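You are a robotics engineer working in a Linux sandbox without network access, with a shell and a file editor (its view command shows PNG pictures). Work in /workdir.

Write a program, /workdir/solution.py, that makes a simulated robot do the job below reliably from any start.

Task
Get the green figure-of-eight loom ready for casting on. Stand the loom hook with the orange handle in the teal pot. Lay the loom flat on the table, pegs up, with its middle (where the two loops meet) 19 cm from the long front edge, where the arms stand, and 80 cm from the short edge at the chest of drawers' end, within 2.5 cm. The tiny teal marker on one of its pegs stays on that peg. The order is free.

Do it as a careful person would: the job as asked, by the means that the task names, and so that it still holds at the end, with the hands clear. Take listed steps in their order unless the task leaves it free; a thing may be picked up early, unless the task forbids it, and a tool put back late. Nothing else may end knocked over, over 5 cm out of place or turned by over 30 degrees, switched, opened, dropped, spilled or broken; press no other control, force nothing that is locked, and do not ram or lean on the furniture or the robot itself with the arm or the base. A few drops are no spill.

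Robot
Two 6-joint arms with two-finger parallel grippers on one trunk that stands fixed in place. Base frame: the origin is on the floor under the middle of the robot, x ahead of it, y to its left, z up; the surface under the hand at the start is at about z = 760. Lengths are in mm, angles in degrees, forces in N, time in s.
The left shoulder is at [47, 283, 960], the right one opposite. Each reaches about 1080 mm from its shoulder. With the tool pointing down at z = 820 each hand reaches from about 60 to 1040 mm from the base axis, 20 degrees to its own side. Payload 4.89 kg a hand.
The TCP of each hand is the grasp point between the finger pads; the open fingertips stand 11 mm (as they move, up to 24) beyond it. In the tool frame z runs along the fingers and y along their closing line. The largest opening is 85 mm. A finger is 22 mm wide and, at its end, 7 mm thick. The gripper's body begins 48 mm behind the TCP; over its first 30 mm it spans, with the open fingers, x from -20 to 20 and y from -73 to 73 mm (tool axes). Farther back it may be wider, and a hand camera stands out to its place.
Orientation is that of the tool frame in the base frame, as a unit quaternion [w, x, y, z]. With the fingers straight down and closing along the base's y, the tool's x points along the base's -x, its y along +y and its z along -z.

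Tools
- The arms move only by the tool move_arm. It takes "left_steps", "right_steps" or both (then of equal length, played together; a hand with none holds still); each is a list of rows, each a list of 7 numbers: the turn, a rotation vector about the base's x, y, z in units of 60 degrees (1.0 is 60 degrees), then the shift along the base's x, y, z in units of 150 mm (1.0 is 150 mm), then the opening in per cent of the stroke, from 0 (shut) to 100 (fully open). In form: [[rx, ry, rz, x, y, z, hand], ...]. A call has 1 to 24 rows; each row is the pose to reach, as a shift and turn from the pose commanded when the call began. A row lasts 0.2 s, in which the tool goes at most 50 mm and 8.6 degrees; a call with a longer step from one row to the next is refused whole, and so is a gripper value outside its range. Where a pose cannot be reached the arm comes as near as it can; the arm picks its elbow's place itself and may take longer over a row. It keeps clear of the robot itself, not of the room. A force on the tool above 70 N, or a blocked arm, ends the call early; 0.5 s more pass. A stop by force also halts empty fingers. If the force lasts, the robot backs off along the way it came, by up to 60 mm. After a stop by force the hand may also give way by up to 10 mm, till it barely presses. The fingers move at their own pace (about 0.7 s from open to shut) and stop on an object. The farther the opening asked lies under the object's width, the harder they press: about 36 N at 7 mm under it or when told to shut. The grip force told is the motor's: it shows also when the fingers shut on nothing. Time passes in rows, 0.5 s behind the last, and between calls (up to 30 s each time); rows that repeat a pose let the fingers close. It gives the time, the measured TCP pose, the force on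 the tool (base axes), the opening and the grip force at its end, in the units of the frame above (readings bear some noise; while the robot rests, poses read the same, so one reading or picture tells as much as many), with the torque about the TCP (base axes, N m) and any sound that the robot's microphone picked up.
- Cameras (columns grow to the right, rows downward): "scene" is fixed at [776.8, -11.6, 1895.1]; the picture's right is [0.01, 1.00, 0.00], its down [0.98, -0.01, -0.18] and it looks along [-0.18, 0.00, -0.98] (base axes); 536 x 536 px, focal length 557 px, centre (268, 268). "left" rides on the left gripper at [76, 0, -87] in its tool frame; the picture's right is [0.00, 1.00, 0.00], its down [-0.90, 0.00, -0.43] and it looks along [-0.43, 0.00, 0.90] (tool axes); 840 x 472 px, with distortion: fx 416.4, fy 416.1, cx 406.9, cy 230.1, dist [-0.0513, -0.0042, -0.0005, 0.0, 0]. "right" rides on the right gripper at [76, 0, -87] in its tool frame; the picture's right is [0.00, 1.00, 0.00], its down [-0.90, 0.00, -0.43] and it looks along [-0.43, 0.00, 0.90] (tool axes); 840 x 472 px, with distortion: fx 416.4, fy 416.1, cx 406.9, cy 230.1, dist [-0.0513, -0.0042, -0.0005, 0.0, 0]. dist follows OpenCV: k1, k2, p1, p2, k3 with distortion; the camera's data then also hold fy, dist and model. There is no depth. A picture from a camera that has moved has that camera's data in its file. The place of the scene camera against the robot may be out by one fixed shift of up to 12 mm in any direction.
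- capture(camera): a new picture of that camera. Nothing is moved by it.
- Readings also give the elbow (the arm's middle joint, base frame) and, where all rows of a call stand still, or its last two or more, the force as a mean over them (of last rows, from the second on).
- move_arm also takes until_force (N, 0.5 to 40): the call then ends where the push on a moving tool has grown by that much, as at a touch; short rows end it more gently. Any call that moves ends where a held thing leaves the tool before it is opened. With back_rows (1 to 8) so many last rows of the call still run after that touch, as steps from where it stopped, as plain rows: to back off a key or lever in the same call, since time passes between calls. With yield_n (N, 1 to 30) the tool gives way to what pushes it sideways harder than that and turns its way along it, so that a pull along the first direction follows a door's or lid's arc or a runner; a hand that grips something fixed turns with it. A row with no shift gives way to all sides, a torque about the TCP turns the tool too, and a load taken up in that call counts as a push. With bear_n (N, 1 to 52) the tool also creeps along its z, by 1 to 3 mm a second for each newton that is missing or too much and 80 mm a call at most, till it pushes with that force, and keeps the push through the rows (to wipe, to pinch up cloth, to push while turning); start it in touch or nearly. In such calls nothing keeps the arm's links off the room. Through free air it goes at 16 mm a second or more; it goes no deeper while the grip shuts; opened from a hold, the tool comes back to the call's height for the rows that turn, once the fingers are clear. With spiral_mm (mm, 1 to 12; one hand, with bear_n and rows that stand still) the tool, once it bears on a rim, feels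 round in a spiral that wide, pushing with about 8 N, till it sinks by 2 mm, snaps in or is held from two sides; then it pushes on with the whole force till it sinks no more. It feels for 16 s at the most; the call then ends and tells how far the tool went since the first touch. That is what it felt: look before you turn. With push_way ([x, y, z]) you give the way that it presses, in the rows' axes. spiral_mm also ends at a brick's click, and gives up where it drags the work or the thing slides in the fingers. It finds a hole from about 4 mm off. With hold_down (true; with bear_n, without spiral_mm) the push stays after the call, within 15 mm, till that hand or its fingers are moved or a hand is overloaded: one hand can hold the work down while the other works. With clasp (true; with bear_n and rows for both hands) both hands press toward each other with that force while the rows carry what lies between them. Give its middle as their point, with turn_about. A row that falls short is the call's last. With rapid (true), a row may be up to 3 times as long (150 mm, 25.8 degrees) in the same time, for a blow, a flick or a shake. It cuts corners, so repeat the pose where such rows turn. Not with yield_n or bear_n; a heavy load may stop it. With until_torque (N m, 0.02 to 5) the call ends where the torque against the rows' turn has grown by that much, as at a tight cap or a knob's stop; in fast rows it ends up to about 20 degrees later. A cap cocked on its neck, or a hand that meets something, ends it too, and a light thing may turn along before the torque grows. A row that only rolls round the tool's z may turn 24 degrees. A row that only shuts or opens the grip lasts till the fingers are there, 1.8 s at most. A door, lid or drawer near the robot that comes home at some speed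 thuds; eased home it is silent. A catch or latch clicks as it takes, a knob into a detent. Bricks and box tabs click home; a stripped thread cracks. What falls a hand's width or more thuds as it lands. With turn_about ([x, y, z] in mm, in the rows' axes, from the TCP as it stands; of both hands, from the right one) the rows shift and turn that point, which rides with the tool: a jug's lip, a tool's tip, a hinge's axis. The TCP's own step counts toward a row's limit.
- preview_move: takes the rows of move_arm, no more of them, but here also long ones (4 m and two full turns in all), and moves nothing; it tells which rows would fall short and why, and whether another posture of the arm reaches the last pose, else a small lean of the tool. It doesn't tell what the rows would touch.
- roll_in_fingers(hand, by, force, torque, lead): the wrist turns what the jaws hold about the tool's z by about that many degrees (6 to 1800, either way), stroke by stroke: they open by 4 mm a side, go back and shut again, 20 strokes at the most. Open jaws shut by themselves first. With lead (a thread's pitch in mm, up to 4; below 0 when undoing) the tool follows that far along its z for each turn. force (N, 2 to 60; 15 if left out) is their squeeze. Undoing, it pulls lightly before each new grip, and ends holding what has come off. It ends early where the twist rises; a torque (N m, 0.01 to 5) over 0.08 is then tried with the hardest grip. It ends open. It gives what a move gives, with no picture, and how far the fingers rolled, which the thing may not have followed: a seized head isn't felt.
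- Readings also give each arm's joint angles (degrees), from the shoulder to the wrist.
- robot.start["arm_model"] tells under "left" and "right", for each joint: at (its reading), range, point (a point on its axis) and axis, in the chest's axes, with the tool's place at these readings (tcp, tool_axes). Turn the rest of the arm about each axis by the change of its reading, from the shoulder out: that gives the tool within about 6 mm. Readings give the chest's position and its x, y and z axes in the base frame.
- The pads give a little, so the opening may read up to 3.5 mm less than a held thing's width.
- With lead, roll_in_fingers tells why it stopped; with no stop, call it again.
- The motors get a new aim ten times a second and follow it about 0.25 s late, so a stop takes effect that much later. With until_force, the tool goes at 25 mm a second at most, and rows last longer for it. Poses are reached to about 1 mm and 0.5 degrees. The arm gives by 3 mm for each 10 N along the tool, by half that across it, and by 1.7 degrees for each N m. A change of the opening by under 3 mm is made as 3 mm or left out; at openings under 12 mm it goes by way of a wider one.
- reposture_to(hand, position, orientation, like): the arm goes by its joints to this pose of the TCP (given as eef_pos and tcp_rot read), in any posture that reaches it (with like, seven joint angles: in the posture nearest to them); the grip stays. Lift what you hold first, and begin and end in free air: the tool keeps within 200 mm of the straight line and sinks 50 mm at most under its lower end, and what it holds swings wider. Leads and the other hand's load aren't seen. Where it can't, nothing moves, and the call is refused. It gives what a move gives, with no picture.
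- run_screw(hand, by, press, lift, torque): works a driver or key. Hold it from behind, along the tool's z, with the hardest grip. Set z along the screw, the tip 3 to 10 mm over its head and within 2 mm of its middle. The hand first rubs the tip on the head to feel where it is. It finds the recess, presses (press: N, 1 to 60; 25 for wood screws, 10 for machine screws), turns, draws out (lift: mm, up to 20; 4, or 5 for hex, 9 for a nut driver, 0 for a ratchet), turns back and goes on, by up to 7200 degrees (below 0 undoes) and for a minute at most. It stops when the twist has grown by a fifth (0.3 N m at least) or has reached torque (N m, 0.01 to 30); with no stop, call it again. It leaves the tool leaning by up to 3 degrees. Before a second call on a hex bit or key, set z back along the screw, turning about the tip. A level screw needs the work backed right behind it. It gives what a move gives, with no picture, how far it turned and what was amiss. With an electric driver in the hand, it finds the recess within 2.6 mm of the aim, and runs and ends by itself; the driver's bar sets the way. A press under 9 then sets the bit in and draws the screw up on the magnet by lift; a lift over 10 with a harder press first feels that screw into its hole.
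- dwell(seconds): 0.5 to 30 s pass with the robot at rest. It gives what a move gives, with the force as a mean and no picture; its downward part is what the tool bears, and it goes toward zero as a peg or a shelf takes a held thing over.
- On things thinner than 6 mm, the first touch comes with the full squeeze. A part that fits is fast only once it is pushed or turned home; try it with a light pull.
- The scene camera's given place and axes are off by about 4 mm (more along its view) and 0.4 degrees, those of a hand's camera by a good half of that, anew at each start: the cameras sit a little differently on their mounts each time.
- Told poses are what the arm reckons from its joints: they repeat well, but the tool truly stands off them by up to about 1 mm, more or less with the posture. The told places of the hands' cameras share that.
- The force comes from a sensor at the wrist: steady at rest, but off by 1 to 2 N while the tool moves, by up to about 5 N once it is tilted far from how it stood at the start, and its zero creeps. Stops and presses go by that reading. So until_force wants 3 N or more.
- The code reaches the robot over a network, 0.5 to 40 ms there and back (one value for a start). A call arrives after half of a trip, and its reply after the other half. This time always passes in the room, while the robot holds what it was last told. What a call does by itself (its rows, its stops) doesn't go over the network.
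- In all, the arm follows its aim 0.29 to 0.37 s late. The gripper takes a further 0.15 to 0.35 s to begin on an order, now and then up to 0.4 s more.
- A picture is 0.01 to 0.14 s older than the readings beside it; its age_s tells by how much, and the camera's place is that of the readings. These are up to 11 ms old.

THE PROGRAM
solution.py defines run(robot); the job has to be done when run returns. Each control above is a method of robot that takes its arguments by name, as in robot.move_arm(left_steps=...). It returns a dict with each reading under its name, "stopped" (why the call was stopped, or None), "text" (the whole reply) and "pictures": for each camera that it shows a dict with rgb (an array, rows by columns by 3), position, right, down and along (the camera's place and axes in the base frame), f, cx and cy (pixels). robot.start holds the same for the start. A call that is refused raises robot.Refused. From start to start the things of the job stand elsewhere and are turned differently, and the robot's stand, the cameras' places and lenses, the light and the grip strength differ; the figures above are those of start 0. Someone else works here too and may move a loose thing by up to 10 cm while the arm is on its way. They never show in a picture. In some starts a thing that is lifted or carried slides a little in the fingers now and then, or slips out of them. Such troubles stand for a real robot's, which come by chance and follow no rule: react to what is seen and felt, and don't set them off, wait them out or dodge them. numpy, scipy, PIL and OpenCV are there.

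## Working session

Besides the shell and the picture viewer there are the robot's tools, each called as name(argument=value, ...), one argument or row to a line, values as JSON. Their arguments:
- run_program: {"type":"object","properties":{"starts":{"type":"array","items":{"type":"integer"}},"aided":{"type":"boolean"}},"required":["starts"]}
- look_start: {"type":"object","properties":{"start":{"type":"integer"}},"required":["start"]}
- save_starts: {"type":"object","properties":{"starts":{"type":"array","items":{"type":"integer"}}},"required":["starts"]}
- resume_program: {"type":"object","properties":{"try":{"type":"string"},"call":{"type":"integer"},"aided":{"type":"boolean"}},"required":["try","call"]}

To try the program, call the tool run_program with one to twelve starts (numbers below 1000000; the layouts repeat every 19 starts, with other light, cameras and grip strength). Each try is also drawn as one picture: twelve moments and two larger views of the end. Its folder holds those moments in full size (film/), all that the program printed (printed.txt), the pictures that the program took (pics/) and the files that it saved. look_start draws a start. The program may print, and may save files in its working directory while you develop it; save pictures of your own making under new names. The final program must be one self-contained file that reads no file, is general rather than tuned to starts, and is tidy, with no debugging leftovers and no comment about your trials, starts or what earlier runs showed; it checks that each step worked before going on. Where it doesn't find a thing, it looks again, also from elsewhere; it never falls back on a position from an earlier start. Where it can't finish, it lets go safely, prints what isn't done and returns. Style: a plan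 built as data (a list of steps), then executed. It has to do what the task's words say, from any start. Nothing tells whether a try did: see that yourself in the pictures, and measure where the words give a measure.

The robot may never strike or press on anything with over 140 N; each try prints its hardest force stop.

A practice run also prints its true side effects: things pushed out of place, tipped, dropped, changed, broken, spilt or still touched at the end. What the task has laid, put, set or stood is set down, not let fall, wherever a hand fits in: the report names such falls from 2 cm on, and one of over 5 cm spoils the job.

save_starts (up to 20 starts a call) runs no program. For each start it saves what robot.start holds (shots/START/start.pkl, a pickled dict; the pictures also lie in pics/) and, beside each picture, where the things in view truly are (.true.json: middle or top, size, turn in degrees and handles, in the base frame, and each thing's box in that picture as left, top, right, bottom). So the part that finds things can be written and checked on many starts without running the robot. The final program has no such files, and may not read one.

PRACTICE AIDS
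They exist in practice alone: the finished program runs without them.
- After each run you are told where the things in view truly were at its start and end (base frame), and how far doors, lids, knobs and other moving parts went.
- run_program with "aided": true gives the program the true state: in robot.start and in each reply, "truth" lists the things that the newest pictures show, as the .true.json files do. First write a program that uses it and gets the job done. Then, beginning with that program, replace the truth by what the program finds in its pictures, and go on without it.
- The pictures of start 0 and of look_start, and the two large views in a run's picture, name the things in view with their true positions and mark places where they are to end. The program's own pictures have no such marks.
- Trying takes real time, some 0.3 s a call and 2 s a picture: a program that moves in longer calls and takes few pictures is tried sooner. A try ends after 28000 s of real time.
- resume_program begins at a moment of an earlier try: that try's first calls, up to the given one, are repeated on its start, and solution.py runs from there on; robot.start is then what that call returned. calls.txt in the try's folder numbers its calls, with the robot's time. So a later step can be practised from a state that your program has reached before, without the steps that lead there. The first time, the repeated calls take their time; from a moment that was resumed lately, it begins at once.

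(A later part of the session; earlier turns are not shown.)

```bash
cd /workdir && cat src/c_move.py src/d_steps.py
```

```text
# ---------------------------------------------------------------- moving

class Arms:
    """Both arms, moved through poses instead of relative rows."""

    TRAVEL_Z = 970.0

    def __init__(self, robot):
        self.robot, self.state = robot, robot.start
        self.masks = {hand: finger_mask(robot.start, hand) for hand in HANDS}
        self.opening = dict.fromkeys(HANDS, OPEN)
        self.winding = dict.fromkeys(HANDS, 0.0)

    def base(self, hand):
        return np.array(self.robot.start["arm_model"][hand]["point"][0][:2])

    def width(self, hand):
        return self.state[hand + "_width"]

    def turn(self, hand):
        return Rotation.from_quat(np.roll(self.state[hand + "_tcp_rot"], -1))

    def pose(self, hand):
        _, closing, fingers = self.turn(hand).as_matrix().T
        yaw = nearest_angle(azimuth(closing) - 90.0, self.winding[hand])
        pitch = np.degrees(np.arctan2(-fingers[:2] @ heading(yaw), -fingers[2]))
        return np.array([*self.state[hand + "_eef_pos"], yaw, pitch])

    def wrist_yaw(self, hand, yaw, place):
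        """The same yaw, counted so that it lies within the wrist's range at this place."""
        return nearest_angle(yaw, azimuth(place[:2] - self.base(hand)))

    def look(self, hand):
        return View(self.robot.capture(camera=hand)["pictures"][hand], self.masks[hand])

    def rows(self, hand, poses):
        here, back = self.pose(hand)[:3], self.turn(hand).inv()
        return [[*((tool_turn(*pose[3:]) * back).as_rotvec(degrees=True) / 60.0), *((pose[:3] - here) / 150.0),
                 100.0 * self.opening[hand] / OPEN] for pose in poses]

    def between(self, paths, pace, swing):
        """The poses of both hands, row by row, along their waypoints."""
        ways = np.array([[self.pose(hand), *path] for hand, path in paths.items()])
        poses = []
        for start, end in zip(np.moveaxis(ways[:, :-1], 1, 0), np.moveaxis(ways[:, 1:], 1, 0)):
            leg = end - start
            count = max(np.linalg.norm(leg[:, :3], axis=1).max() / pace, np.linalg.norm(leg[:, 3:], axis=1).max() / swing)
            poses.extend(np.linspace(start, end, max(int(np.ceil(count)), 1) + 1)[1:])
        return np.array(poses)

    def follow(self, paths, pace=42.0, swing=7.5, touch=None):
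        """Move through the waypoints. With `touch` (N), stop at a contact and tell whether there was one."""
        poses = self.between(paths, pace, swing)
        guard = {} if touch is None else {"until_force": touch}
        for first in range(0, len(poses), 22):
            part = dict(zip(paths, np.moveaxis(poses[first:first + 22], 1, 0)))
            self.state = self.robot.move_arm(**{hand + "_steps": self.rows(hand, part[hand]) for hand in part}, **guard)
            self.winding.update({hand: part[hand][len(part[hand]) // 2, 3] for hand in part})
            stopped = self.state["stopped"]
            if stopped and touch is not None and "as much as was asked" in stopped:
                return True
            if stopped:
                raise Setback(f"a move was stopped: {stopped}")
            if any(np.linalg.norm(self.pose(hand)[:3] - part[hand][-1, :3]) > 12.0 for hand in part):
                raise Setback("an arm fell short of its pose")
        return False

    def reaches(self, paths):
        poses = self.between(paths, 400.0, 60.0)
        steps = {hand + "_steps": self.rows(hand, poses[:, i]) for i, hand in enumerate(paths)}
        return "every row is in reach" in self.robot.preview_move(**steps)["text"]

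    def overhead(self, goals):
        """Waypoints to the goals that cross the table above everything on it."""
        def raised(pose):
            return np.r_[pose[:2], max(pose[2], self.TRAVEL_Z), pose[3:]]
        return {hand: [raised(self.pose(hand)), raised(goal), goal] for hand, goal in goals.items()}

    def travel(self, **goals):
        self.follow(self.overhead(goals))

    def shift(self, hands, by, **options):
        return self.follow({hand: [self.pose(hand) + np.r_[by, 0.0, 0.0]] for hand in hands}, **options)

    def grip(self, hands, opening):
        self.opening.update(dict.fromkeys(hands, opening))
        row = [0.0] * 6 + [100.0 * opening / OPEN]
        self.state = self.robot.move_arm(**{hand + "_steps": [row, row] for hand in hands})


def other(hand):
    return HANDS[1 - HANDS.index(hand)]


def parking(hand):
    return np.array([430.0, 660.0 if hand == "left" else -660.0, 1170.0, 0.0, 0.0])


class Job:
    """The arms and what has been found out so far."""

    def __init__(self, robot):
        self.arms = Arms(robot)
        self.inward = self.goal = None
        self.loom = self.loom_place = self.station = None
        self.pot = self.handle = self.hold = None
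        self.attempt = 0

    def search(self, what, find, lookouts):
        """Look from one (hand, pose) after another until `find` sees the thing."""
        for hand, pose in lookouts:
            goals = {hand: pose}
            if np.linalg.norm(self.arms.pose(other(hand))[:2] - pose[:2]) < 380.0:
                goals[other(hand)] = parking(other(hand))
            if self.arms.reaches(self.arms.overhead(goals)):
                self.arms.travel(**goals)
                found = find(self.arms.look(hand))
                if found is not None:
                    return found
        raise Setback(f"{what} was not seen")

    def lookouts(self, last_seen, height):
        """Poses that look at a place from near by, then poses that cover the table."""
        if last_seen is not None:
            hand = "left" if last_seen[1] > -20.0 else "right"
            for back, side in ((0.25, 0.0), (0.55, 40.0), (0.1, -50.0)):
                eye = np.r_[last_seen[:2] + [-back * height, side], TABLE_Z + height]
                yield hand, camera_pose(eye, 0.0, np.degrees(np.arctan(back)) + 5.0)
        for x, y in ((600.0, 150.0), (480.0, -350.0), (420.0, 150.0), (650.0, -200.0), (600.0, 420.0)):
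            yield "left" if y > 0 else "right", camera_pose([x, y, 1220.0], 0.0, 20.0 if x > 500 else 5.0)


# ---------------------------------------------------------------- the table

def measure_table(job):
    """Find the front edge and the short edge, and from them the place for the loom's middle."""
    arms = job.arms
    x, y = [(470.0, -480.0), (380.0, -620.0), (560.0, -400.0), (440.0, -780.0)][job.attempt % 4]
    arms.travel(left=camera_pose([x, 230.0, 1260.0]), right=camera_pose([x, y, 1260.0]))
    views = [arms.look(hand) for hand in HANDS]
    edge = find_front_edge(views)
    corner = None if edge is None else find_corner(views[1], *edge)
    if corner is None:
        raise Setback("the table's corner was not seen")
    job.inward = edge[1]
    job.goal = corner + FROM_FRONT_EDGE * job.inward + FROM_SHORT_EDGE * turned(job.inward, 90.0)
    job.loom, job.pot = find_loom(views), find_pot(views[1])


def table_measured(job):
    return job.goal is not None


# ---------------------------------------------------------------- the loom

LOOM_OPENING = 68.0
LOOM_LIFT = 16.0
GRIP_STATIONS = ((150, -72), (115, -72), (185, -66), (150, 73), (115, 71))


def loom_in_place(job):
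    def find(view):
        job.handle = find_handle(view) or job.handle
        return find_loom([view])
    job.loom = job.search("the loom", find, job.lookouts(job.loom, 410.0))
    aim = job.goal if job.loom_place is None else job.loom_place[:2]
    return np.linalg.norm(job.loom[:2] - job.goal) < 15.0 and np.linalg.norm(job.loom[:2] - aim) < 8.0


def loom_grips(loom, station, z):
    """Both hands' poses astride the track, at a station and at its opposite."""
    index = np.argmin(np.linalg.norm(TRACK - station, axis=1))
    places = sorted((on_loom(loom, side * TRACK[index]) for side in (1, -1)), key=lambda place: -place[1])
    yaw = nearest_angle(azimuth(TRACK_NORMALS[index]) + loom[2] + 90.0, -80.0, 180.0)
    return {hand: np.array([*place, z, yaw, 0.0]) for hand, place in zip(HANDS, places)}


def finger_places(grips):
    spots = np.array(list(itertools.product((-10.0, 0.0, 10.0), (-42.0, -36.0, 36.0, 42.0))))
    return np.vstack([pose[:2] + turned(spots, pose[3]) for pose in grips.values()])


def choose_place(job):
    """Turn the loom's place about its middle so that it has room on all sides."""
    arms, along = job.arms, turned(job.inward, 90.0)
    arms.travel(**{hand: camera_pose(at_height(job.goal + reach * along, 1160.0), 0.0, 10.0)
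                   for hand, reach in zip(HANDS, (220.0, -260.0))})
    views = [arms.look(hand) for hand in HANDS]
    pots = [pot for pot in map(find_pot, views) if pot is not None]
    job.pot = pots[-1] if pots else job.pot
    grid = Grid(job.goal - 380.0, job.goal + 380.0, 1.0)
    room = clearance_map(views, grid, job.loom)
    room = np.minimum(room, (grid.points - job.goal) @ job.inward + FROM_FRONT_EDGE + 10.0)
    body, parallel = beside_track(-22.0, 0.0, 22.0), nearest_angle(azimuth(along), job.loom[2], 180.0)

    def merit(place):
        clear = grid.read(room, on_loom(place, body)).min()
        if job.pot is not None:
            swept = np.vstack([on_loom(pose, body) for pose in np.linspace(job.loom, place, 8)[1:]])
            gap = np.linalg.norm(swept - job.pot, axis=1).min() - POT_OUTER
            clear = min(clear, gap if gap > 6.0 else 10.0 * gap - 54.0)
        return min(clear, 20.0) - 0.05 * abs(place[2] - parallel) - 1.2 * np.linalg.norm(place[:2] - job.goal)

    nudges = [np.zeros(2), *(8.0 * heading(angle) for angle in range(0, 360, 45))]
    job.loom_place = max((np.r_[job.goal + nudge, parallel + turn] for nudge in nudges for turn in range(-44, 45, 2)),
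                         key=merit)
    if merit(job.loom_place) < -30.0:
        raise Setback("the pot stands in the loom's place")


def hover_over_loom(job):
    """Bring both hands over the track, and follow the loom if it lies elsewhere by then."""
    arms, views = job.arms, []
    for _ in range(4):
        grid = Grid(job.loom[:2] - 320.0, job.loom[:2] + 320.0, 1.0)
        room = clearance_map(views, grid, job.loom) if views else np.full(grid.points.shape[:2], np.inf)

        def free(station):
            return not views or grid.read(room, finger_places(loom_grips(job.loom, station, 0.0))).min() > 2.0

        def in_reach(station):
            return arms.reaches(arms.overhead(loom_grips(job.loom, station, TABLE_Z + 25.0)))

        if views and settled and free(job.station):
            return
        stations = np.roll(GRIP_STATIONS, -(job.attempt // 2), axis=0)
        job.station = next((station for station in stations if free(station) and in_reach(station)), None)
        if job.station is None:
            raise Setback("no free grip on the loom is in reach")
        arms.travel(**loom_grips(job.loom, job.station, TABLE_Z + 125.0))
        views = [arms.look(hand) for hand in HANDS]
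        loom = find_loom(views)
        if loom is None:
            raise Setback("the loom was not seen under the hands")
        loom[2] = nearest_angle(loom[2], job.loom[2], 180.0)
        settled = np.linalg.norm(loom[:2] - job.loom[:2]) < 12.0 and abs(loom[2] - job.loom[2]) < 4.0
        job.loom = loom
    raise Setback("the loom did not stay in one place")


def confirm_loom_held(arms):
    if any(abs(arms.width(hand) - TRACK_WIDTH) > 7.0 for hand in HANDS):
        raise Setback("the loom is not in both hands")


def grip_loom(job):
    arms = job.arms
    grips = loom_grips(job.loom, job.station, TABLE_Z + 1.5 + fingertip_reach(TRACK_WIDTH))
    arms.opening = dict.fromkeys(HANDS, LOOM_OPENING)
    arms.follow({hand: [pose + [0, 0, 70, 0, 0], pose + [0, 0, 42, 0, 0]] for hand, pose in grips.items()}, pace=20.0)
    if arms.follow({hand: [pose] for hand, pose in grips.items()}, pace=3.0, touch=6.0):
        raise Setback("a finger came down on something beside the loom")
    arms.grip(HANDS, 0.0)
    confirm_loom_held(arms)


def carry_loom(job):
    """Carry the loom level and low. It rises as it starts off, so that it leaves what leans on it."""
    arms = job.arms
    start = {hand: arms.pose(hand) for hand in HANDS}
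    way = job.loom_place - job.loom
    length = max(np.linalg.norm(way[:2]) + 3.0 * abs(way[2]), 1.0)
    path = {hand: [] for hand in HANDS}
    for done in np.linspace(0.0, 1.0, int(length / 12.0) + 3):
        lift = np.clip((done * length - 12.0) * 0.5, 0.8, LOOM_LIFT)
        for hand, pose in start.items():
            place = job.loom[:2] + done * way[:2] + turned(pose[:2] - job.loom[:2], done * way[2])
            path[hand].append(np.array([*place, pose[2] + lift, pose[3] + done * way[2], pose[4]]))
    arms.follow(path, pace=15.0)
    confirm_loom_held(arms)
    job.loom = job.loom_place


def set_loom_down(job):
    arms = job.arms
    height = min(arms.pose(hand)[2] for hand in HANDS) - TABLE_Z - fingertip_reach(TRACK_WIDTH)
    arms.shift(HANDS, -max(height - 0.5, 0.0) * UP, pace=1.2, touch=4.0)
    arms.grip(HANDS, LOOM_OPENING - 6.0)
    arms.shift(HANDS, 70.0 * UP, pace=15.0)
    arms.grip(HANDS, OPEN)


# ---------------------------------------------------------------- the hook

Hold = namedtuple("Hold", "hand butt tilt picked_at yaw_at_pot")
Hold.__doc__ = "The handle's butt in the tool frame, and the hand's pitch at which the hook is level."

GRIP_FROM_BUTT = 89.0
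UPRIGHT = 70.0
HOOK_OPENING = 38.0
RELEASE_OPENING = 26.0
BUTT_OFF_AXIS = 14.0
HOVER_Z = RIM_Z + 30.0


def hook_in_pot(job):
    def find(view):
        pot = find_pot(view)
        return None if pot is None else (pot, view)
    job.pot, view = job.search("the pot", find, job.lookouts(job.pot, 380.0))
    pixels = np.argwhere(view.orange() & view.clear)[:, ::-1]
    if len(pixels) == 0:
        return False
    radii = np.linalg.norm(view.onto_plane(pixels, RIM_Z * UP, UP)[:, :2] - job.pot, axis=1)
    inside, outside = (radii < POT_OUTER).sum(), ((radii > POT_OUTER + 12.0) & (radii < POT_OUTER + 40.0)).sum()
    return inside > 100 and (job.hold is not None or outside < 0.3 * inside)


def hook_pose(hold, butt, yaw, rise):
    """The hand's pose that has the butt at a place and the hook rising from it toward `yaw`."""
    return tool_pose(butt, yaw, hold.tilt - rise, hold.butt)


def pot_pose(hold, pot, z):
    butt = np.r_[pot - BUTT_OFF_AXIS * heading(hold.yaw_at_pot), z]
    return hook_pose(hold, butt, hold.yaw_at_pot, UPRIGHT)


def hook_grip(arms, hand, handle, pitch, yaw_at_pot=None):
    """The hold with the fingertips' lower corner just under the handle, near its neck."""
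    butt, neck = handle
    along = (neck - butt) / np.linalg.norm(neck - butt)
    yaw = arms.wrist_yaw(hand, azimuth(along), neck)
    corner = [-FINGER_HALF_WIDTH, 0.0, fingertip_reach(0.0)]
    pose = tool_pose((butt + neck) / 2 + (GRIP_FROM_BUTT - HANDLE_LENGTH / 2) * along - 4.7 * UP, yaw, pitch, corner)
    butt_in_tool = tool_turn(yaw, pitch).inv().apply((butt + neck - HANDLE_LENGTH * along) / 2 - pose[:3])
    return Hold(hand, butt_in_tool, pitch + np.degrees(np.arcsin(along[2])), pose, yaw_at_pot)


def hook_lookout(handle, picked_at):
    """A pose over the hook, turned as for the grip, that has all of it in view between the fingers."""
    yaw, pitch = picked_at[3:]
    eye = sum(handle) / 2 + np.r_[-48.0 * heading(yaw), 205.0]
    return camera_pose(eye, yaw, CAMERA_SLANT - min(pitch, 8.0))


def choose_hook_grip(job):
    """Lean the fingers toward the butt, as far as is in reach, so that they can follow it into the pot."""
    arms = job.arms
    hands = sorted(HANDS, key=lambda hand: np.linalg.norm(job.handle[1][:2] - arms.base(hand)))
    for pitch, hand in itertools.product((26.0, 18.0, 10.0, 0.0), hands):
        hold = hook_grip(arms, hand, job.handle, pitch)
        path = [*arms.overhead({hand: hook_lookout(job.handle, hold.picked_at)})[hand],
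                hold.picked_at + [0, 0, 50, 0, 0], hold.picked_at]
        if not arms.reaches({hand: path}):
            continue
        for swing in np.array([-20.0, 30.0, -70.0, 70.0]) * (1.0 if hand == "left" else -1.0):
            hold = hold._replace(yaw_at_pot=azimuth(job.pot - arms.base(hand)) + swing)
            if arms.reaches({hand: [*path, pot_pose(hold, job.pot, HOVER_Z), pot_pose(hold, job.pot, POT_FLOOR_Z)]}):
                return hold
    raise Setback("the hook is out of reach")


def triangulate(eyes, points):
    """The point nearest to the lines of sight from the eyes through the points."""
    rays = [(point - eye) / np.linalg.norm(point - eye) for eye, point in zip(eyes, points)]
    across = [np.eye(3) - np.outer(ray, ray) for ray in rays]
    return np.linalg.solve(sum(across), sum(matrix @ eye for matrix, eye in zip(across, eyes)))


def find_hook(job):
    last_seen = None if job.handle is None else sum(job.handle) / 2
    job.handle = job.search("the hook", find_handle, job.lookouts(last_seen, 330.0))


def hover_over_hook(job):
    """Look at the hook from two places close by, which also tells whether it lies on something."""
    arms = job.arms
    arms.travel(**{hand: parking(hand) for hand in HANDS if np.linalg.norm(arms.pose(hand)[:2] - job.handle[1][:2]) > 250.0})
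    for _ in range(4):
        hold = choose_hook_grip(job)
        hand, pose = hold.hand, hook_lookout(job.handle, hold.picked_at)
        aside = heading(pose[3] + 90.0)
        aside *= 65.0 * np.sign((arms.base(hand) - pose[:2]) @ aside)
        arms.travel(**{other(hand): parking(other(hand)), hand: pose + np.r_[aside, 0.0, 0.0, 0.0]})
        first = arms.look(hand)
        arms.follow({hand: [pose]})
        second = arms.look(hand)
        sights, expected = [find_handle(first), find_handle(second)], job.handle
        if sights[1] is None:
            raise Setback("the hook was not seen under the hand")
        job.handle = sights[1]
        if sights[0] is None or np.linalg.norm(np.subtract(job.handle, expected)[:, :2], axis=1).max() > 25.0:
            continue
        if np.subtract(*sights[0]) @ np.subtract(*sights[1]) < 0.0:
            sights[0] = sights[0][::-1]
        ends = np.array([triangulate([first.eye, second.eye], points) for points in zip(*sights)])
        if abs(np.linalg.norm(ends[1] - ends[0]) - HANDLE_LENGTH) < 8.0 and ends[:, 2].min() > HANDLE_Z - 10.0:
            job.handle = tuple(ends) if ends[:, 2].mean() > HANDLE_Z + 4.0 else job.handle
            job.hold = hook_grip(arms, hand, job.handle, hold.picked_at[4], hold.yaw_at_pot)
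            return
    raise Setback("the hook's place could not be made out")


def confirm_hook_held(job):
    if not 6.0 < job.arms.width(job.hold.hand) < 19.0:
        raise Setback("the hook is not in the hand")


def grip_hook(job):
    arms, hand, pose = job.arms, job.hold.hand, job.hold.picked_at
    arms.opening[hand] = HOOK_OPENING
    arms.follow({hand: [pose + [0, 0, 55, 0, 0], pose + [0, 0, 40, 0, 0]]}, pace=20.0)
    touched = arms.follow({hand: [pose + [0, 0, 4, 0, 0]]}, pace=4.0, touch=5.0)
    if touched or arms.follow({hand: [pose - [0, 0, 5, 0, 0]]}, pace=0.8, touch=4.0):
        if arms.pose(hand)[2] > pose[2] + 3.5:
            raise Setback("a finger came down on something beside the hook")
        arms.shift([hand], 1.8 * UP)
    arms.grip([hand], 0.0)
    confirm_hook_held(job)
    arms.shift([hand], 22.0 * UP, pace=6.0)
    confirm_hook_held(job)


def low_route(job, start):
    """Places for the butt on its way round the loom to near the pot, or None if there is no such way."""
    loom = on_loom(job.loom, TRACK)
    best, shortest = None, np.inf
    for via in Grid(np.minimum(start, job.pot) - 60.0, np.maximum(start, job.pot) + 60.0, 25.0).points.reshape(-1, 2):
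        to_pot = np.linalg.norm(via - job.pot)
        line = np.linspace(start, via, 30)
        length = np.linalg.norm(via - start) + 1.2 * to_pot
        if to_pot > 190.0 and length < shortest and (via - job.goal) @ job.inward > -FROM_FRONT_EDGE + 120.0:
            if np.linalg.norm(line[:, None] - loom, axis=-1).min() > 65.0 and np.linalg.norm(line - job.pot, axis=1).min() > 185.0:
                best, shortest = via, length
    return best


def carry_hook(job):
    """Carry the hook low past the loom, then raise it upright over the pot."""
    arms, hold = job.arms, job.hold
    here = arms.pose(hold.hand)
    start = (here[:3] + arms.turn(hold.hand).apply(hold.butt))[:2]
    via = low_route(job, start)
    path = []
    if via is not None:
        low = [hook_pose(hold, np.r_[place, TABLE_Z + 30.0], here[3], 22.0) for place in (start + 0.2 * (via - start), via)]
        if arms.reaches({hold.hand: low}):
            path, start = low, via
    if not path:
        path = [hook_pose(hold, np.r_[start, HOVER_Z - 30.0], here[3], hold.tilt)]
    above = pot_pose(hold, job.pot, HOVER_Z)
    beside = above + np.r_[80.0 * heading(azimuth(start - job.pot)), 0.0, 0.0, 0.0]
    arms.follow({hold.hand: [*path, beside, above]}, pace=22.0, swing=5.0)
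    confirm_hook_held(job)


def sight_held_hook(job, view):
    """The hold as this picture from the side shows it, or None."""
    arms, hold = job.arms, job.hold
    pose, turn = arms.pose(hold.hand), arms.turn(hold.hand)
    pinch = pose[:3] + turn.apply([0.0, 0.0, 18.0])
    for a, b, width in orange_bars(view, pose[:3], turn.apply([0.0, 1.0, 0.0])):
        top, butt = sorted((a, b), key=lambda end: np.linalg.norm(end - pinch))
        if np.linalg.norm(top - pinch) < 40.0 and 45.0 < np.linalg.norm(top - butt) < 115.0 and width < 32.0:
            rise = np.degrees(np.arctan2((top - butt)[2], (top - butt)[:2] @ heading(pose[3])))
            return hold._replace(butt=turn.inv().apply(butt - pose[:3]), tilt=pose[4] + rise)
    return None


def aim_at_pot(job):
    """Let the free hand watch from the side, and line the butt up with the pot's mouth."""
    arms, hand = job.arms, job.hold.hand
    watcher = other(hand)
    for side in (-65.0, 65.0, -100.0, 100.0, -45.0, 45.0):
        eye = np.r_[job.pot + 250.0 * heading(job.hold.yaw_at_pot + side), RIM_Z + 270.0]
        pose = camera_pose(eye, arms.wrist_yaw(watcher, job.hold.yaw_at_pot + side + 180.0, eye), 47.0)
        if not arms.reaches(arms.overhead({watcher: pose})):
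            continue
        arms.travel(**{watcher: pose})
        for _ in range(4):
            view = arms.look(watcher)
            pot, hold = find_pot(view), sight_held_hook(job, view)
            if pot is None or hold is None:
                break
            job.pot, job.hold = pot, hold
            above = pot_pose(hold, pot, HOVER_Z)
            error = abs(above - arms.pose(hand))
            arms.follow({hand: [above]}, pace=15.0, swing=4.0)
            confirm_hook_held(job)
            if error[:3].max() < 8.0 and error[4] < 6.0:
                return
        arms.travel(**{watcher: parking(watcher)})
    raise Setback("the hook could not be lined up with the pot")


def lower_hook(job):
    """Lower the butt onto the pot's floor, or as near to it as the fingers fit into the mouth."""
    arms, hold = job.arms, job.hold
    pose = pot_pose(hold, job.pot, POT_FLOOR_Z)
    arms.follow({hold.hand: [pose + [0, 0, 100, 0, 0]]}, pace=10.0)
    touched = arms.follow({hold.hand: [pose + [0, 0, 10, 0, 0]]}, pace=5.0, touch=4.0)
    touched = touched or arms.follow({hold.hand: [pose - [0, 0, 14, 0, 0]]}, pace=0.9, touch=3.0)
    confirm_hook_held(job)
    if arms.pose(hold.hand)[2] > pose[2] + 18.0:
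        arms.shift([hold.hand], 30.0 * UP, pace=10.0)
        raise Setback("the hook met something above the pot's floor")


def release_hook(job):
    arms, hand = job.arms, job.hold.hand
    arms.grip([hand], RELEASE_OPENING)
    arms.shift([hand], arms.turn(hand).apply([0.0, 0.0, -70.0]) + 10.0 * UP, pace=8.0)
    arms.opening[hand] = OPEN
    arms.follow({hand: [arms.pose(hand) + [0, 0, 90, 0, 0]]})
    arms.travel(**{hand: parking(hand)})
```

```bash
cd /workdir && cat src/e_plan.py src/z_dev.py; ls runs
```

```text
# ---------------------------------------------------------------- the plan

def let_go(job):
    """Put down whatever is held, open the hands and lift them clear."""
    arms = job.arms
    shut = [hand for hand in HANDS if arms.opening[hand] == 0.0]
    if len(shut) == 2:
        set_loom_down(job)
    elif shut and arms.width(shut[0]) > 5.0 and np.linalg.norm(arms.pose(shut[0]) - job.hold.picked_at) > 10.0:
        arms.travel(**{other(shut[0]): parking(other(shut[0]))})
        arms.travel(**{shut[0]: job.hold.picked_at + [0, 0, 30, 0, 0]})
        arms.follow({shut[0]: [job.hold.picked_at]}, pace=1.5, touch=3.0)
    for hand in HANDS:
        if arms.opening[hand] < OPEN:
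            arms.grip([hand], max(arms.opening[hand], arms.width(hand) + 12.0, RELEASE_OPENING))
            arms.travel(**{hand: arms.overhead({hand: arms.pose(hand)})[hand][0]})
            arms.grip([hand], OPEN)


Stage = namedtuple("Stage", "aim holds steps")

PLAN = [
    Stage("measure the table", table_measured, [measure_table]),
    Stage("lay the loom in its place", loom_in_place,
          [choose_place, hover_over_loom, grip_loom, carry_loom, set_loom_down]),
    Stage("stand the hook in the pot", hook_in_pot,
          [find_hook, hover_over_hook, grip_hook, carry_hook, aim_at_pot, lower_hook, release_hook]),
]
ATTEMPTS = 6


def carry_out(job, stage):
    """Go through a stage's steps until its check holds."""
    for job.attempt in range(ATTEMPTS + 1):
        try:
            if stage.holds(job):
                return True
            for step in stage.steps if job.attempt < ATTEMPTS else []:
                step(job)
        except (Setback, job.arms.robot.Refused) as trouble:
            print(f"{stage.aim}: {trouble}")
            let_go(job)
    return False


def run(robot):
    job = Job(robot)
    undone = [stage.aim for stage in PLAN if not carry_out(job, stage)]
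    job.arms.travel(**{hand: parking(hand) for hand in HANDS})
    print("Not done: " + "; ".join(undone) if undone else "Done.")


# ================= development logging =================
np.set_printoptions(precision=1, suppress=True, linewidth=200)
_LOG = open("log.txt", "w")
def log(*a): print(*a, file=_LOG, flush=True)
def _wrap(f):
    def g(job):
        log("==", f.__name__, "t", job.arms.state["time_s"])
        try:
            r = f(job)
        except Exception as e:
            log("   !!", repr(e)); raise
        log("   ->", r, "goal", job.goal, "loom", job.loom, "place", job.loom_place, "pot", job.pot, "handle", None if job.handle is None else np.ravel(job.handle), "hold", job.hold and (job.hold.hand, job.hold.butt, round(job.hold.tilt, 1), job.hold.picked_at, round(job.hold.yaw_at_pot)))
        return r
    return g
PLAN = [s._replace(holds=_wrap(s.holds), steps=[_wrap(f) for f in s.steps]) for s in PLAN]
class _Spy:
    def __init__(self, robot): self.r, self.start, self.Refused, self.n = robot, robot.start, robot.Refused, 0
    def capture(self, **k):
        self.n += 1; log(f"   #{self.n} capture", k); return self.r.capture(**k)
    def preview_move(self, **k):
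        self.n += 1; r = self.r.preview_move(**k)
        if "every row is in reach" not in r["text"]: log(f"   #{self.n} preview", list(k), r["text"][:260].replace("\n", " | "))
        return r
    def move_arm(self, **k):
        self.n += 1; r = self.r.move_arm(**k)
        s = " ".join(f"{h[0]}{np.array(r[h + '_eef_pos'])} w{r[h + '_width']} F{np.array(r[h + '_force'])}" for h in HANDS if h + "_steps" in k)
        extra = [l for l in r["text"].split("\n") if not l.startswith(("left_", "right_", "time_s", "chest")) and "joints allow" not in l]
        log(f"   #{self.n} t{r['time_s']}", s, k.get("until_force", ""), (r["stopped"] or "")[:130], [e[:200] for e in extra if e != r["stopped"]] or "")
        return r
_tri = triangulate
def triangulate(*a):
    r = _tri(*a); log("   tri", r); return r
_sc = shaft_contrast
def shaft_contrast(*a):
    r = _sc(*a); log("   shaft", a[1], round(float(r), 3)); return r
_sh = sight_held_hook
def sight_held_hook(*a):
    r = _sh(*a); log("   held", r and (r.butt, round(r.tilt, 1)), "pot", find_pot(a[1])); return r
_run = run
def run(robot): _run(_Spy(robot))
002_start1
003_start0
004_start1
004_start10
004_start13
004_start15
004_start17
004_start18
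004_start2
004_start3
004_start5
004_start6
004_start7
004_start9
005_start0
006_start0
007_start1
007_start2
007_start3
007_start4
007_start5
007_start6
007_start7
007_start8
```

```bash
cd /workdir && cut -c1-260 runs/007_start4/log.txt | grep -v "^   shaft\|^   tri" | awk '{ if ($1=="->") print substr($0,1,200); else print }' | head -190
```

```text
== table_measured t 0.0
   -> False goal None loom None place None pot None handle None hold None
== measure_table t 0.0
   #1 t2.7 l[ 501.   230.2 1148.5] w85.1 F[-0.2  0.5 -0.7] r[ 501.  -480.4 1148.9] w85.1 F[ 0.3 -0.3  1.6]   
   #2 capture {'camera': 'left'}
   #3 capture {'camera': 'right'}
   -> None goal [499.8 102.8] loom [739.3 100.  106.4] place None pot [ 504. -320.] handle None hold None
== table_measured t 2.7
   -> True goal [499.8 102.8] loom [739.3 100.  106.4] place None pot [ 504. -320.] handle None hold None
== loom_in_place t 2.7
   #5 t5.6 l[ 702.5   99.5 1074.8] w85.1 F[ 0.1  1.3 -0.7]   
   #6 capture {'camera': 'left'}
   -> False goal [499.8 102.8] loom [741.3 100.8 107.4] place None pot [ 504. -320.] handle [828.8 207.6 765.5 829.2 113.  765.5] hold None
== choose_place t 5.6
   #7 t8.8 l[ 547.8  323.  1056.5] w85.1 F[ 0.1  0.2 -0.6] r[ 551.  -156.7 1055.3] w85.1 F[ 0.3 -0.6  0.8]   
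   #8 capture {'camera': 'left'}
   #9 capture {'camera': 'right'}
   -> None goal [499.8 102.8] loom [741.3 100.8 107.4] place [499.8 102.8  90.4] pot [ 505. -319.] handle [828.8 207.6 765.5 829.2 113.  765.5] hold None
== hover_over_loom t 8.8
   #11 t12.9 l[767.1 262.8 884.9] w85.1 F[-0.3  0.8  0.3] r[716.6 -61.6 885.3] w85.1 F[-0.4 -0.4  1.2]   
   #12 capture {'camera': 'left'}
   #13 capture {'camera': 'right'}
   -> None goal [499.8 102.8] loom [742.2  98.4 107.8] place [499.8 102.8  90.4] pot [ 505. -319.] handle [828.8 207.6 765.5 829.2 113.  765.5] hold None
== grip_loom t 12.9
   #14 t14.9 l[766.  260.9 825.7] w68.3 F[0.3 1.2 0.1] r[718.1 -64.4 825.7] w68.1 F[-0.1 -0.4  1.2]   
   #15 t18.4 l[766.2 260.5 783.2] w68.3 F[-0.6  0.8  0.8] r[718.  -63.6 783.8] w68.1 F[0.7 0.  0.9] 6.0  
   #16 t20.6 l[766.3 260.7 783.4] w43.9 F[-0.7  0.3  0.3] r[717.7 -63.7 783.9] w44.4 F[-0.1 -0.2  2.4]   
   -> None goal [499.8 102.8] loom [742.2  98.4 107.8] place [499.8 102.8  90.4] pot [ 505. -319.] handle [828.8 207.6 765.5 829.2 113.  765.5] hold None
== carry_loom t 20.6
   #17 t22.8 l[730.  260.2 799.4] w33.1 F[0.2 0.3 0. ] r[663.8 -60.5 799.5] w33.1 F[0.8 0.4 1.1]  stopped in row 6 (right hand): the held thing left the tool; the commanded pose is now the measured one 
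   !! Setback('a move was stopped: stopped in row 6 (right hand): the held thing left the tool; the commanded pose is now the measured one')
   #18 t23.9 l[729.9 260.2 799.4] w33.1 F[-0.2  0.5  0.3] r[663.8 -60.5 799.5] w33.1 F[1.3 0.5 0.7] 4.0 stopped in row 3 (left hand): the force on the tool changed by as much as was asked; the commanded pose now lies on the row's line 
   #19 t25.5 l[729.9 260.2 799.4] w62.3 F[0.7 0.5 0.2] r[663.8 -60.5 799.5] w62.3 F[0.9 0.1 0.5]   
   #20 t27.1 l[730.2 260.2 868.6] w62.3 F[-0.1  0.6 -0.4] r[663.7 -60.7 869.5] w62.3 F[-0.2 -0.2  0.5]   
   #21 t28.7 l[730.2 260.2 868.5] w85.1 F[ 0.   0.8 -0.6] r[663.7 -60.7 869.6] w85.1 F[0.3 0.  0.4]   
== loom_in_place t 28.7
   #23 t33.6 l[ 705.    98.4 1075.4] w85.1 F[-0.1  0.7 -0.5] r[ 429.9 -659.8 1170.4] w85.1 F[0.8 0.4 0.4]   
   #24 capture {'camera': 'left'}
   -> False goal [499.8 102.8] loom [695.9  95.9 104.9] place [499.8 102.8  90.4] pot [ 505. -319.] handle [828.6 203.9 765.5 805.7 111.8 765.5] hold None
== choose_place t 33.6
   #25 t37.7 l[ 548.7  322.8 1055.9] w85.1 F[-0.4  0.8 -0.3] r[ 551.2 -157.2 1055.2] w85.1 F[ 0.4 -0.5  0.9]   
   #26 capture {'camera': 'left'}
   #27 capture {'camera': 'right'}
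   -> None goal [499.8 102.8] loom [695.9  95.9 104.9] place [499.8 102.8  90.4] pot [ 505.  -318.5] handle [828.6 203.9 765.5 805.7 111.8 765.5] hold None
== hover_over_loom t 37.7
   #29 t42.0 l[727.8 256.6 885.1] w85.1 F[0.  1.  0.3] r[664.3 -64.8 886. ] w85.1 F[ 0.3 -0.1  0.9]   
   #30 capture {'camera': 'left'}
   #31 capture {'camera': 'right'}
   -> None goal [499.8 102.8] loom [698.6  95.1 105.1] place [499.8 102.8  90.4] pot [ 505.  -318.5] handle [828.6 203.9 765.5 805.7 111.8 765.5] hold None
== grip_loom t 42.0
   #32 t43.8 l[730.5 256.4 825.6] w68.3 F[-0.1  0.9  0.6] r[667.1 -66.1 825.1] w68.3 F[ 0.5 -0.3  0.6]   
   #33 t47.2 l[730.9 256.4 783.9] w68.3 F[-0.3  1.   0.5] r[666.3 -66.4 783.5] w68.3 F[ 0.1 -0.3  1. ] 6.0  
   #34 t49.3 l[730.9 256.3 783.9] w43.9 F[-1.   1.   2.5] r[666.2 -66.3 783.5] w44.4 F[0.3 0.3 1.2]   
   -> None goal [499.8 102.8] loom [698.6  95.1 105.1] place [499.8 102.8  90.4] pot [ 505.  -318.5] handle [828.6 203.9 765.5 805.7 111.8 765.5] hold None
== carry_loom t 49.3
   #35 t54.3 l[579.  250.9 799.5] w43.9 F[ 1.4  0.2 -1.5] r[438.9 -45.5 799.4] w44.4 F[-0.7  0.1 -0.9]   
   #36 t55.1 l[571.2 250.1 799.4] w43.9 F[-0.4 -2.6 -1.2] r[427.8 -44.8 799.8] w44.4 F[ 0.8  3.9 -0.8]   
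   -> None goal [499.8 102.8] loom [499.8 102.8  90.4] place [499.8 102.8  90.4] pot [ 505.  -318.5] handle [828.6 203.9 765.5 805.7 111.8 765.5] hold None
== set_loom_down t 55.1
   #37 t57.9 l[571.4 250.4 788.5] w43.9 F[-0.2  0.1 -1.3] r[427.7 -45.2 790.6] w43.9 F[0.5 0.6 0.6] 4.0 stopped in row 11 (right hand): the force on the tool changed by as much as was asked; the commanded pose now lies on the row's li 
   #38 t59.5 l[571.3 250.2 789.4] w62.3 F[-0.1  0.9 -0.3] r[426.9 -45.3 790.4] w62.8 F[ 0.4 -0.4  0.7]   
   #39 t61.0 l[571.5 250.6 859.1] w62.3 F[-0.1  0.8  0. ] r[426.9 -45.5 859.5] w62.3 F[ 0.3 -0.4  0.1]   
   #40 t62.6 l[571.3 250.5 859.3] w85.1 F[ 0.   1.1 -0.8] r[426.8 -45.5 859.7] w85.1 F[ 0.5 -0.7  0.4]   
   -> None goal [499.8 102.8] loom [499.8 102.8  90.4] place [499.8 102.8  90.4] pot [ 505.  -318.5] handle [828.6 203.9 765.5 805.7 111.8 765.5] hold None
== loom_in_place t 62.6
   #42 t67.2 l[ 463.3  102.6 1074.3] w85.1 F[-0.4  1.4 -0.7] r[ 430.3 -660.4 1170.4] w85.1 F[ 0.5 -0.3  0.6]   
   #43 capture {'camera': 'left'}
   -> True goal [499.8 102.8] loom [497.8 103.4  90.4] place [499.8 102.8  90.4] pot [ 505.  -318.5] handle [831.2 203.8 765.5 807.4 112.4 765.5] hold None
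== hook_in_pot t 67.2
   #45 t70.4 r[ 475.8 -318.2 1044.9] w85.1 F[ 0.1 -0.4  0.5]   
   #46 capture {'camera': 'right'}
   -> False goal [499.8 102.8] loom [497.8 103.4  90.4] place [499.8 102.8  90.4] pot [ 505.  -319.5] handle [831.2 203.8 765.5 807.4 112.4 765.5] hold None
== find_hook t 70.4
   #48 t73.5 l[802.4 158.1 994.9] w85.1 F[-0.4  0.5 -0.5]   
   #49 capture {'camera': 'left'}
   -> None goal [499.8 102.8] loom [497.8 103.4  90.4] place [499.8 102.8  90.4] pot [ 505.  -319.5] handle [827.5 203.4 765.5 804.5 110.7 765.5] hold None
== hover_over_hook t 73.5
   #50 t76.4 r[ 430.3 -660.1 1170.2] w85.1 F[ 0.3 -0.2  0.4]   
   #53 t80.6 l[749.6 157.4 873.7] w85.1 F[0.2 0.9 0.3] r[ 429.9 -660.4 1170.2] w85.1 F[ 0.2 -0.5  0.7]   
   #54 capture {'camera': 'left'}
   #55 t81.6 l[812.5 142.9 874.3] w85.1 F[-0.8  1.3 -0.8]   
   #56 capture {'camera': 'left'}
   -> None goal [499.8 102.8] loom [497.8 103.4  90.4] place [499.8 102.8  90.4] pot [ 505.  -319.5] handle [830.4 205.8 770.3 807.7 113.  769.9] hold ('left', array([71.2,  0. , 58.4]), np.float64(25
== grip_hook t 81.6
   #57 t83.0 l[809.  119.3 830.8] w38.0 F[0.5 2.3 0.5]   
   #58 t85.4 l[809.5 119.3 795.8] w38.0 F[0.1 2.  0.5] 5.0  
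   #59 t88.4 l[809.2 119.9 786.6] w38.0 F[-0.1  2.4  0.3] 4.0  
   #60 t89.8 l[809.2 119.9 786.8] w12.9 F[0.3 2.1 0.5]   
   #61 t91.2 l[809.2 119.7 808.7] w12.9 F[ 0.4  2.4 -0.5]   
   -> None goal [499.8 102.8] loom [497.8 103.4  90.4] place [499.8 102.8  90.4] pot [ 505.  -319.5] handle [830.4 205.8 770.3 807.7 113.  769.9] hold ('left', array([71.2,  0. , 58.4]), np.float64(25
== carry_hook t 91.2
   #63 t91.7 l[806.7 116.2 810.7] w0.0 F[ 0.4  1.6 -0.6]  stopped in row 1 (left hand): the held thing left the tool; the commanded pose is now the measured one 
   !! Setback('a move was stopped: stopped in row 1 (left hand): the held thing left the tool; the commanded pose is now the measured one')
   #64 t93.1 l[807.  116.6 810.6] w26.0 F[ 0.1  1.5 -0.5]   
   #65 t94.9 l[806.9 116.1 970. ] w26.0 F[ 0.3  2.2 -0.2]   
   #66 t96.7 l[806.9 116.  970. ] w85.1 F[-0.1  2.  -0.4]   
== hook_in_pot t 96.7
   #68 t99.5 r[ 475.6 -319.6 1044.4] w85.1 F[-0.2 -0.7  1.1]   
   #69 capture {'camera': 'right'}
   -> False goal [499.8 102.8] loom [497.8 103.4  90.4] place [499.8 102.8  90.4] pot [ 504.5 -319.5] handle [830.4 205.8 770.3 807.7 113.  769.9] hold ('left', array([71.2,  0. , 58.4]), np.float64(2
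== find_hook t 99.5
   #71 t103.7 l[801.6 159.6 995. ] w85.1 F[ 0.   0.3 -0.9]   
   #72 capture {'camera': 'left'}
   -> None goal [499.8 102.8] loom [497.8 103.4  90.4] place [499.8 102.8  90.4] pot [ 504.5 -319.5] handle [834.6 197.6 765.5 816.4 103.7 765.5] hold ('left', array([71.2,  0. , 58.4]), np.float64(25
== hover_over_hook t 103.7
   #73 t106.5 r[ 430.3 -660.  1170.6] w85.1 F[ 0.2 -0.2  0.8]   
   #76 t110.7 l[759.6 148.3 873.8] w85.1 F[0.2 1.  0. ] r[ 430.  -659.6 1169.9] w85.1 F[ 0.4 -0.1  0.6]   
   #77 capture {'camera': 'left'}
   #78 t111.7 l[821.9 135.2 874. ] w85.1 F[-0.7  1.7 -0.2]   
   #79 capture {'camera': 'left'}
   -> None goal [499.8 102.8] loom [497.8 103.4  90.4] place [499.8 102.8  90.4] pot [ 504.5 -319.5] handle [837.3 200.5 771.9 819.3 107.9 772.4] hold ('left', array([70.8, -0. , 59.3]), np.float64(26
== grip_hook t 111.7
   #80 t113.2 l[821.  113.9 834.2] w38.4 F[-0.5  1.9  0.4]   
   #81 t115.7 l[819.8 113.6 797.6] w38.4 F[ 0.4  2.4 -0.1] 5.0  
   #82 t118.5 l[820.2 114.  788.8] w38.4 F[-0.2  2.2  0.1] 4.0  
   #83 t120.1 l[820.3 114.  788.8] w12.4 F[-0.1  2.3  0.3]   
   #84 t121.5 l[820.4 113.9 811.1] w12.4 F[-0.2  2.4 -0.8]   
   -> None goal [499.8 102.8] loom [497.8 103.4  90.4] place [499.8 102.8  90.4] pot [ 504.5 -319.5] handle [837.3 200.5 771.9 819.3 107.9 772.4] hold ('left', array([70.8, -0. , 59.3]), np.float64(26
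== carry_hook t 121.5
   #86 t122.8 l[787.4  67.9 837.5] w0.0 F[ 0.2  1.7 -0.6]  stopped in row 5 (left hand): the held thing left the tool; the commanded pose is now the measured one 
   !! Setback('a move was stopped: stopped in row 5 (left hand): the held thing left the tool; the commanded pose is now the measured one')
   #87 t124.4 l[787.6  68.  837.3] w26.0 F[ 0.2  2.  -0.9]   
   #88 t126.2 l[787.3  67.9 970.2] w26.0 F[ 0.2  1.1 -0.7]   
   #89 t128.0 l[787.2  67.9 970.3] w85.1 F[ 0.2  1.  -0.6]   
== hook_in_pot t 128.0
   #91 t130.8 r[ 475.2 -318.9 1044.8] w85.1 F[ 0.3 -0.8  1. ]   
   #92 capture {'camera': 'right'}
   -> False goal [499.8 102.8] loom [497.8 103.4  90.4] place [499.8 102.8  90.4] pot [ 504.5 -319.5] handle [837.3 200.5 771.9 819.3 107.9 772.4] hold ('left', array([70.8, -0. , 59.3]), np.float64(2
== find_hook t 130.8
   #94 t134.8 l[811.7 153.7 995.1] w85.1 F[-0.1  0.7 -0.7]   
   #95 capture {'camera': 'left'}
   -> None goal [499.8 102.8] loom [497.8 103.4  90.4] place [499.8 102.8  90.4] pot [ 504.5 -319.5] handle [818.4 166.8 765.5 797.7  73.3 765.5] hold ('left', array([70.8, -0. , 59.3]), np.float64(26
== hover_over_hook t 134.8
   #96 t137.7 r[ 429.4 -660.3 1170. ] w85.1 F[0.4 0.1 0.2]   
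   #99 t141.8 l[741.1 118.9 874.1] w85.1 F[0.4 1.  0. ] r[ 430.5 -660.  1170.1] w85.1 F[0.3 0.1 0.5]   
   #100 capture {'camera': 'left'}
   #101 t142.9 l[804.3 105.8 873.9] w85.1 F[-0.2  1.1 -0.2]   
   #102 capture {'camera': 'left'}
   -> None goal [499.8 102.8] loom [497.8 103.4  90.4] place [499.8 102.8  90.4] pot [ 504.5 -319.5] handle [821.8 170.3 770.2 801.1  76.8 770.1] hold ('left', array([71.1,  0. , 58.7]), np.float64(26
== grip_hook t 142.9
   #103 t144.3 l[802.8  83.  831.6] w38.4 F[0.9 2.5 0.1]   
   #104 t146.7 l[802.8  83.5 795.7] w38.4 F[ 0.1  1.5 -0.4] 5.0  
   #105 t149.7 l[802.5  83.6 786.7] w38.4 F[-0.3  1.7 -0.1] 4.0  
   #106 t151.3 l[802.5  83.6 786.7] w12.9 F[-0.1  2.2  0.2]   
   #107 t152.7 l[802.5  83.5 809. ] w12.9 F[ 0.2  1.7 -1.1]   
   -> None goal [499.8 102.8] loom [497.8 103.4  90.4] place [499.8 102.8  90.4] pot [ 504.5 -319.5] handle [821.8 170.3 770.2 801.1  76.8 770.1] hold ('left', array([71.1,  0. , 58.7]), np.float64(26
== carry_hook t 152.7
   #109 t157.7 l[ 588.9 -233.9  879.3] w12.4 F[-0.2  0.3 -0.1]   
   #110 t160.7 l[ 503.9 -315.4  976.7] w12.4 F[-1.9  0.5  3. ]   
   -> None goal [499.8 102.8] loom [497.8 103.4  90.4] place [499.8 102.8  90.4] pot [ 504.5 -319.5] handle [821.8 170.3 770.2 801.1  76.8 770.1] hold ('left', array([71.1,  0. , 58.7]), np.float64(26
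== aim_at_pot t 160.7
   #112 t163.1 r[ 385.3 -406.2 1071.5] w85.1 F[ 0.  -0.6  0.7]   
   #113 capture {'camera': 'right'}
   held (array([69.4, -0. , 58.7]), np.float64(28.5)) pot [ 504.5 -316. ]
   #114 t164.4 l[ 504.3 -315.1  974.5] w12.4 F[-1.3 -0.3  2.5]   
   -> None goal [499.8 102.8] loom [497.8 103.4  90.4] place [499.8 102.8  90.4] pot [ 504.5 -316. ] handle [821.8 170.3 770.2 801.1  76.8 770.1] hold ('left', array([69.4, -0. , 58.7]), np.float64(28
== lower_hook t 164.4
   #115 t165.3 l[ 504.4 -314.9  959.8] w12.4 F[-1.8  0.   2.2]   
   #116 t169.7 l[ 504.4 -315.4  868.4] w12.4 F[-2.1 -0.9  2.6] 4.0  
   #117 t173.7 l[ 503.9 -315.4  856.9] w12.4 F[-1.9 -0.8  3.4] 3.0 stopped in row 17 (left hand): the force on the tool changed by as much as was asked; the commanded pose now lies on the row's lin 
   -> None goal [499.8 102.8] loom [497.8 103.4  90.4] place [499.8 102.8  90.4] pot [ 504.5 -316. ] handle [821.8 170.3 770.2 801.1  76.8 770.1] hold ('left', array([69.4, -0. , 58.7]), np.float64(28
== release_hook t 173.7
   #118 t175.1 l[ 503.9 -315.4  856.9] w25.5 F[-1.7 -0.8  3.1]   
   #119 t177.7 l[ 494.4 -269.9  918.9] w25.5 F[-1.3 -0.4  2.4]   
   #120 t179.4 l[ 494.5 -269.9 1009. ] w85.1 F[-1.3 -0.8  1.9]   
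   #121 t184.6 l[ 435.7  579.8 1155.9] w85.1 F[-0.3  1.1 -0.3]   
   #122 t185.8 l[ 429.6  660.  1170.3] w85.1 F[-0.1  0.  -0.4]   
   -> None goal [499.8 102.8] loom [497.8 103.4  90.4] place [499.8 102.8  90.4] pot [ 504.5 -316. ] handle [821.8 170.3 770.2 801.1  76.8 770.1] hold ('left', array([69.4, -0. , 58.7]), np.float64(28
== hook_in_pot t 185.8
   #124 t188.2 r[ 475.5 -316.5 1044.9] w85.1 F[ 0.3 -0.5  0.8]   
   #125 capture {'camera': 'right'}
   -> True goal [499.8 102.8] loom [497.8 103.4  90.4] place [499.8 102.8  90.4] pot [ 504.5 -319.5] handle [821.8 170.3 770.2 801.1  76.8 770.1] hold ('left', array([69.4, -0. , 58.7]), np.float64(28
   #126 t191.2 l[ 430.5  659.8 1170.4] w85.1 F[-0.2  0.2  0. ] r[ 429.6 -659.9 1170. ] w85.1 F[-0.1  0.   0.2]   
```

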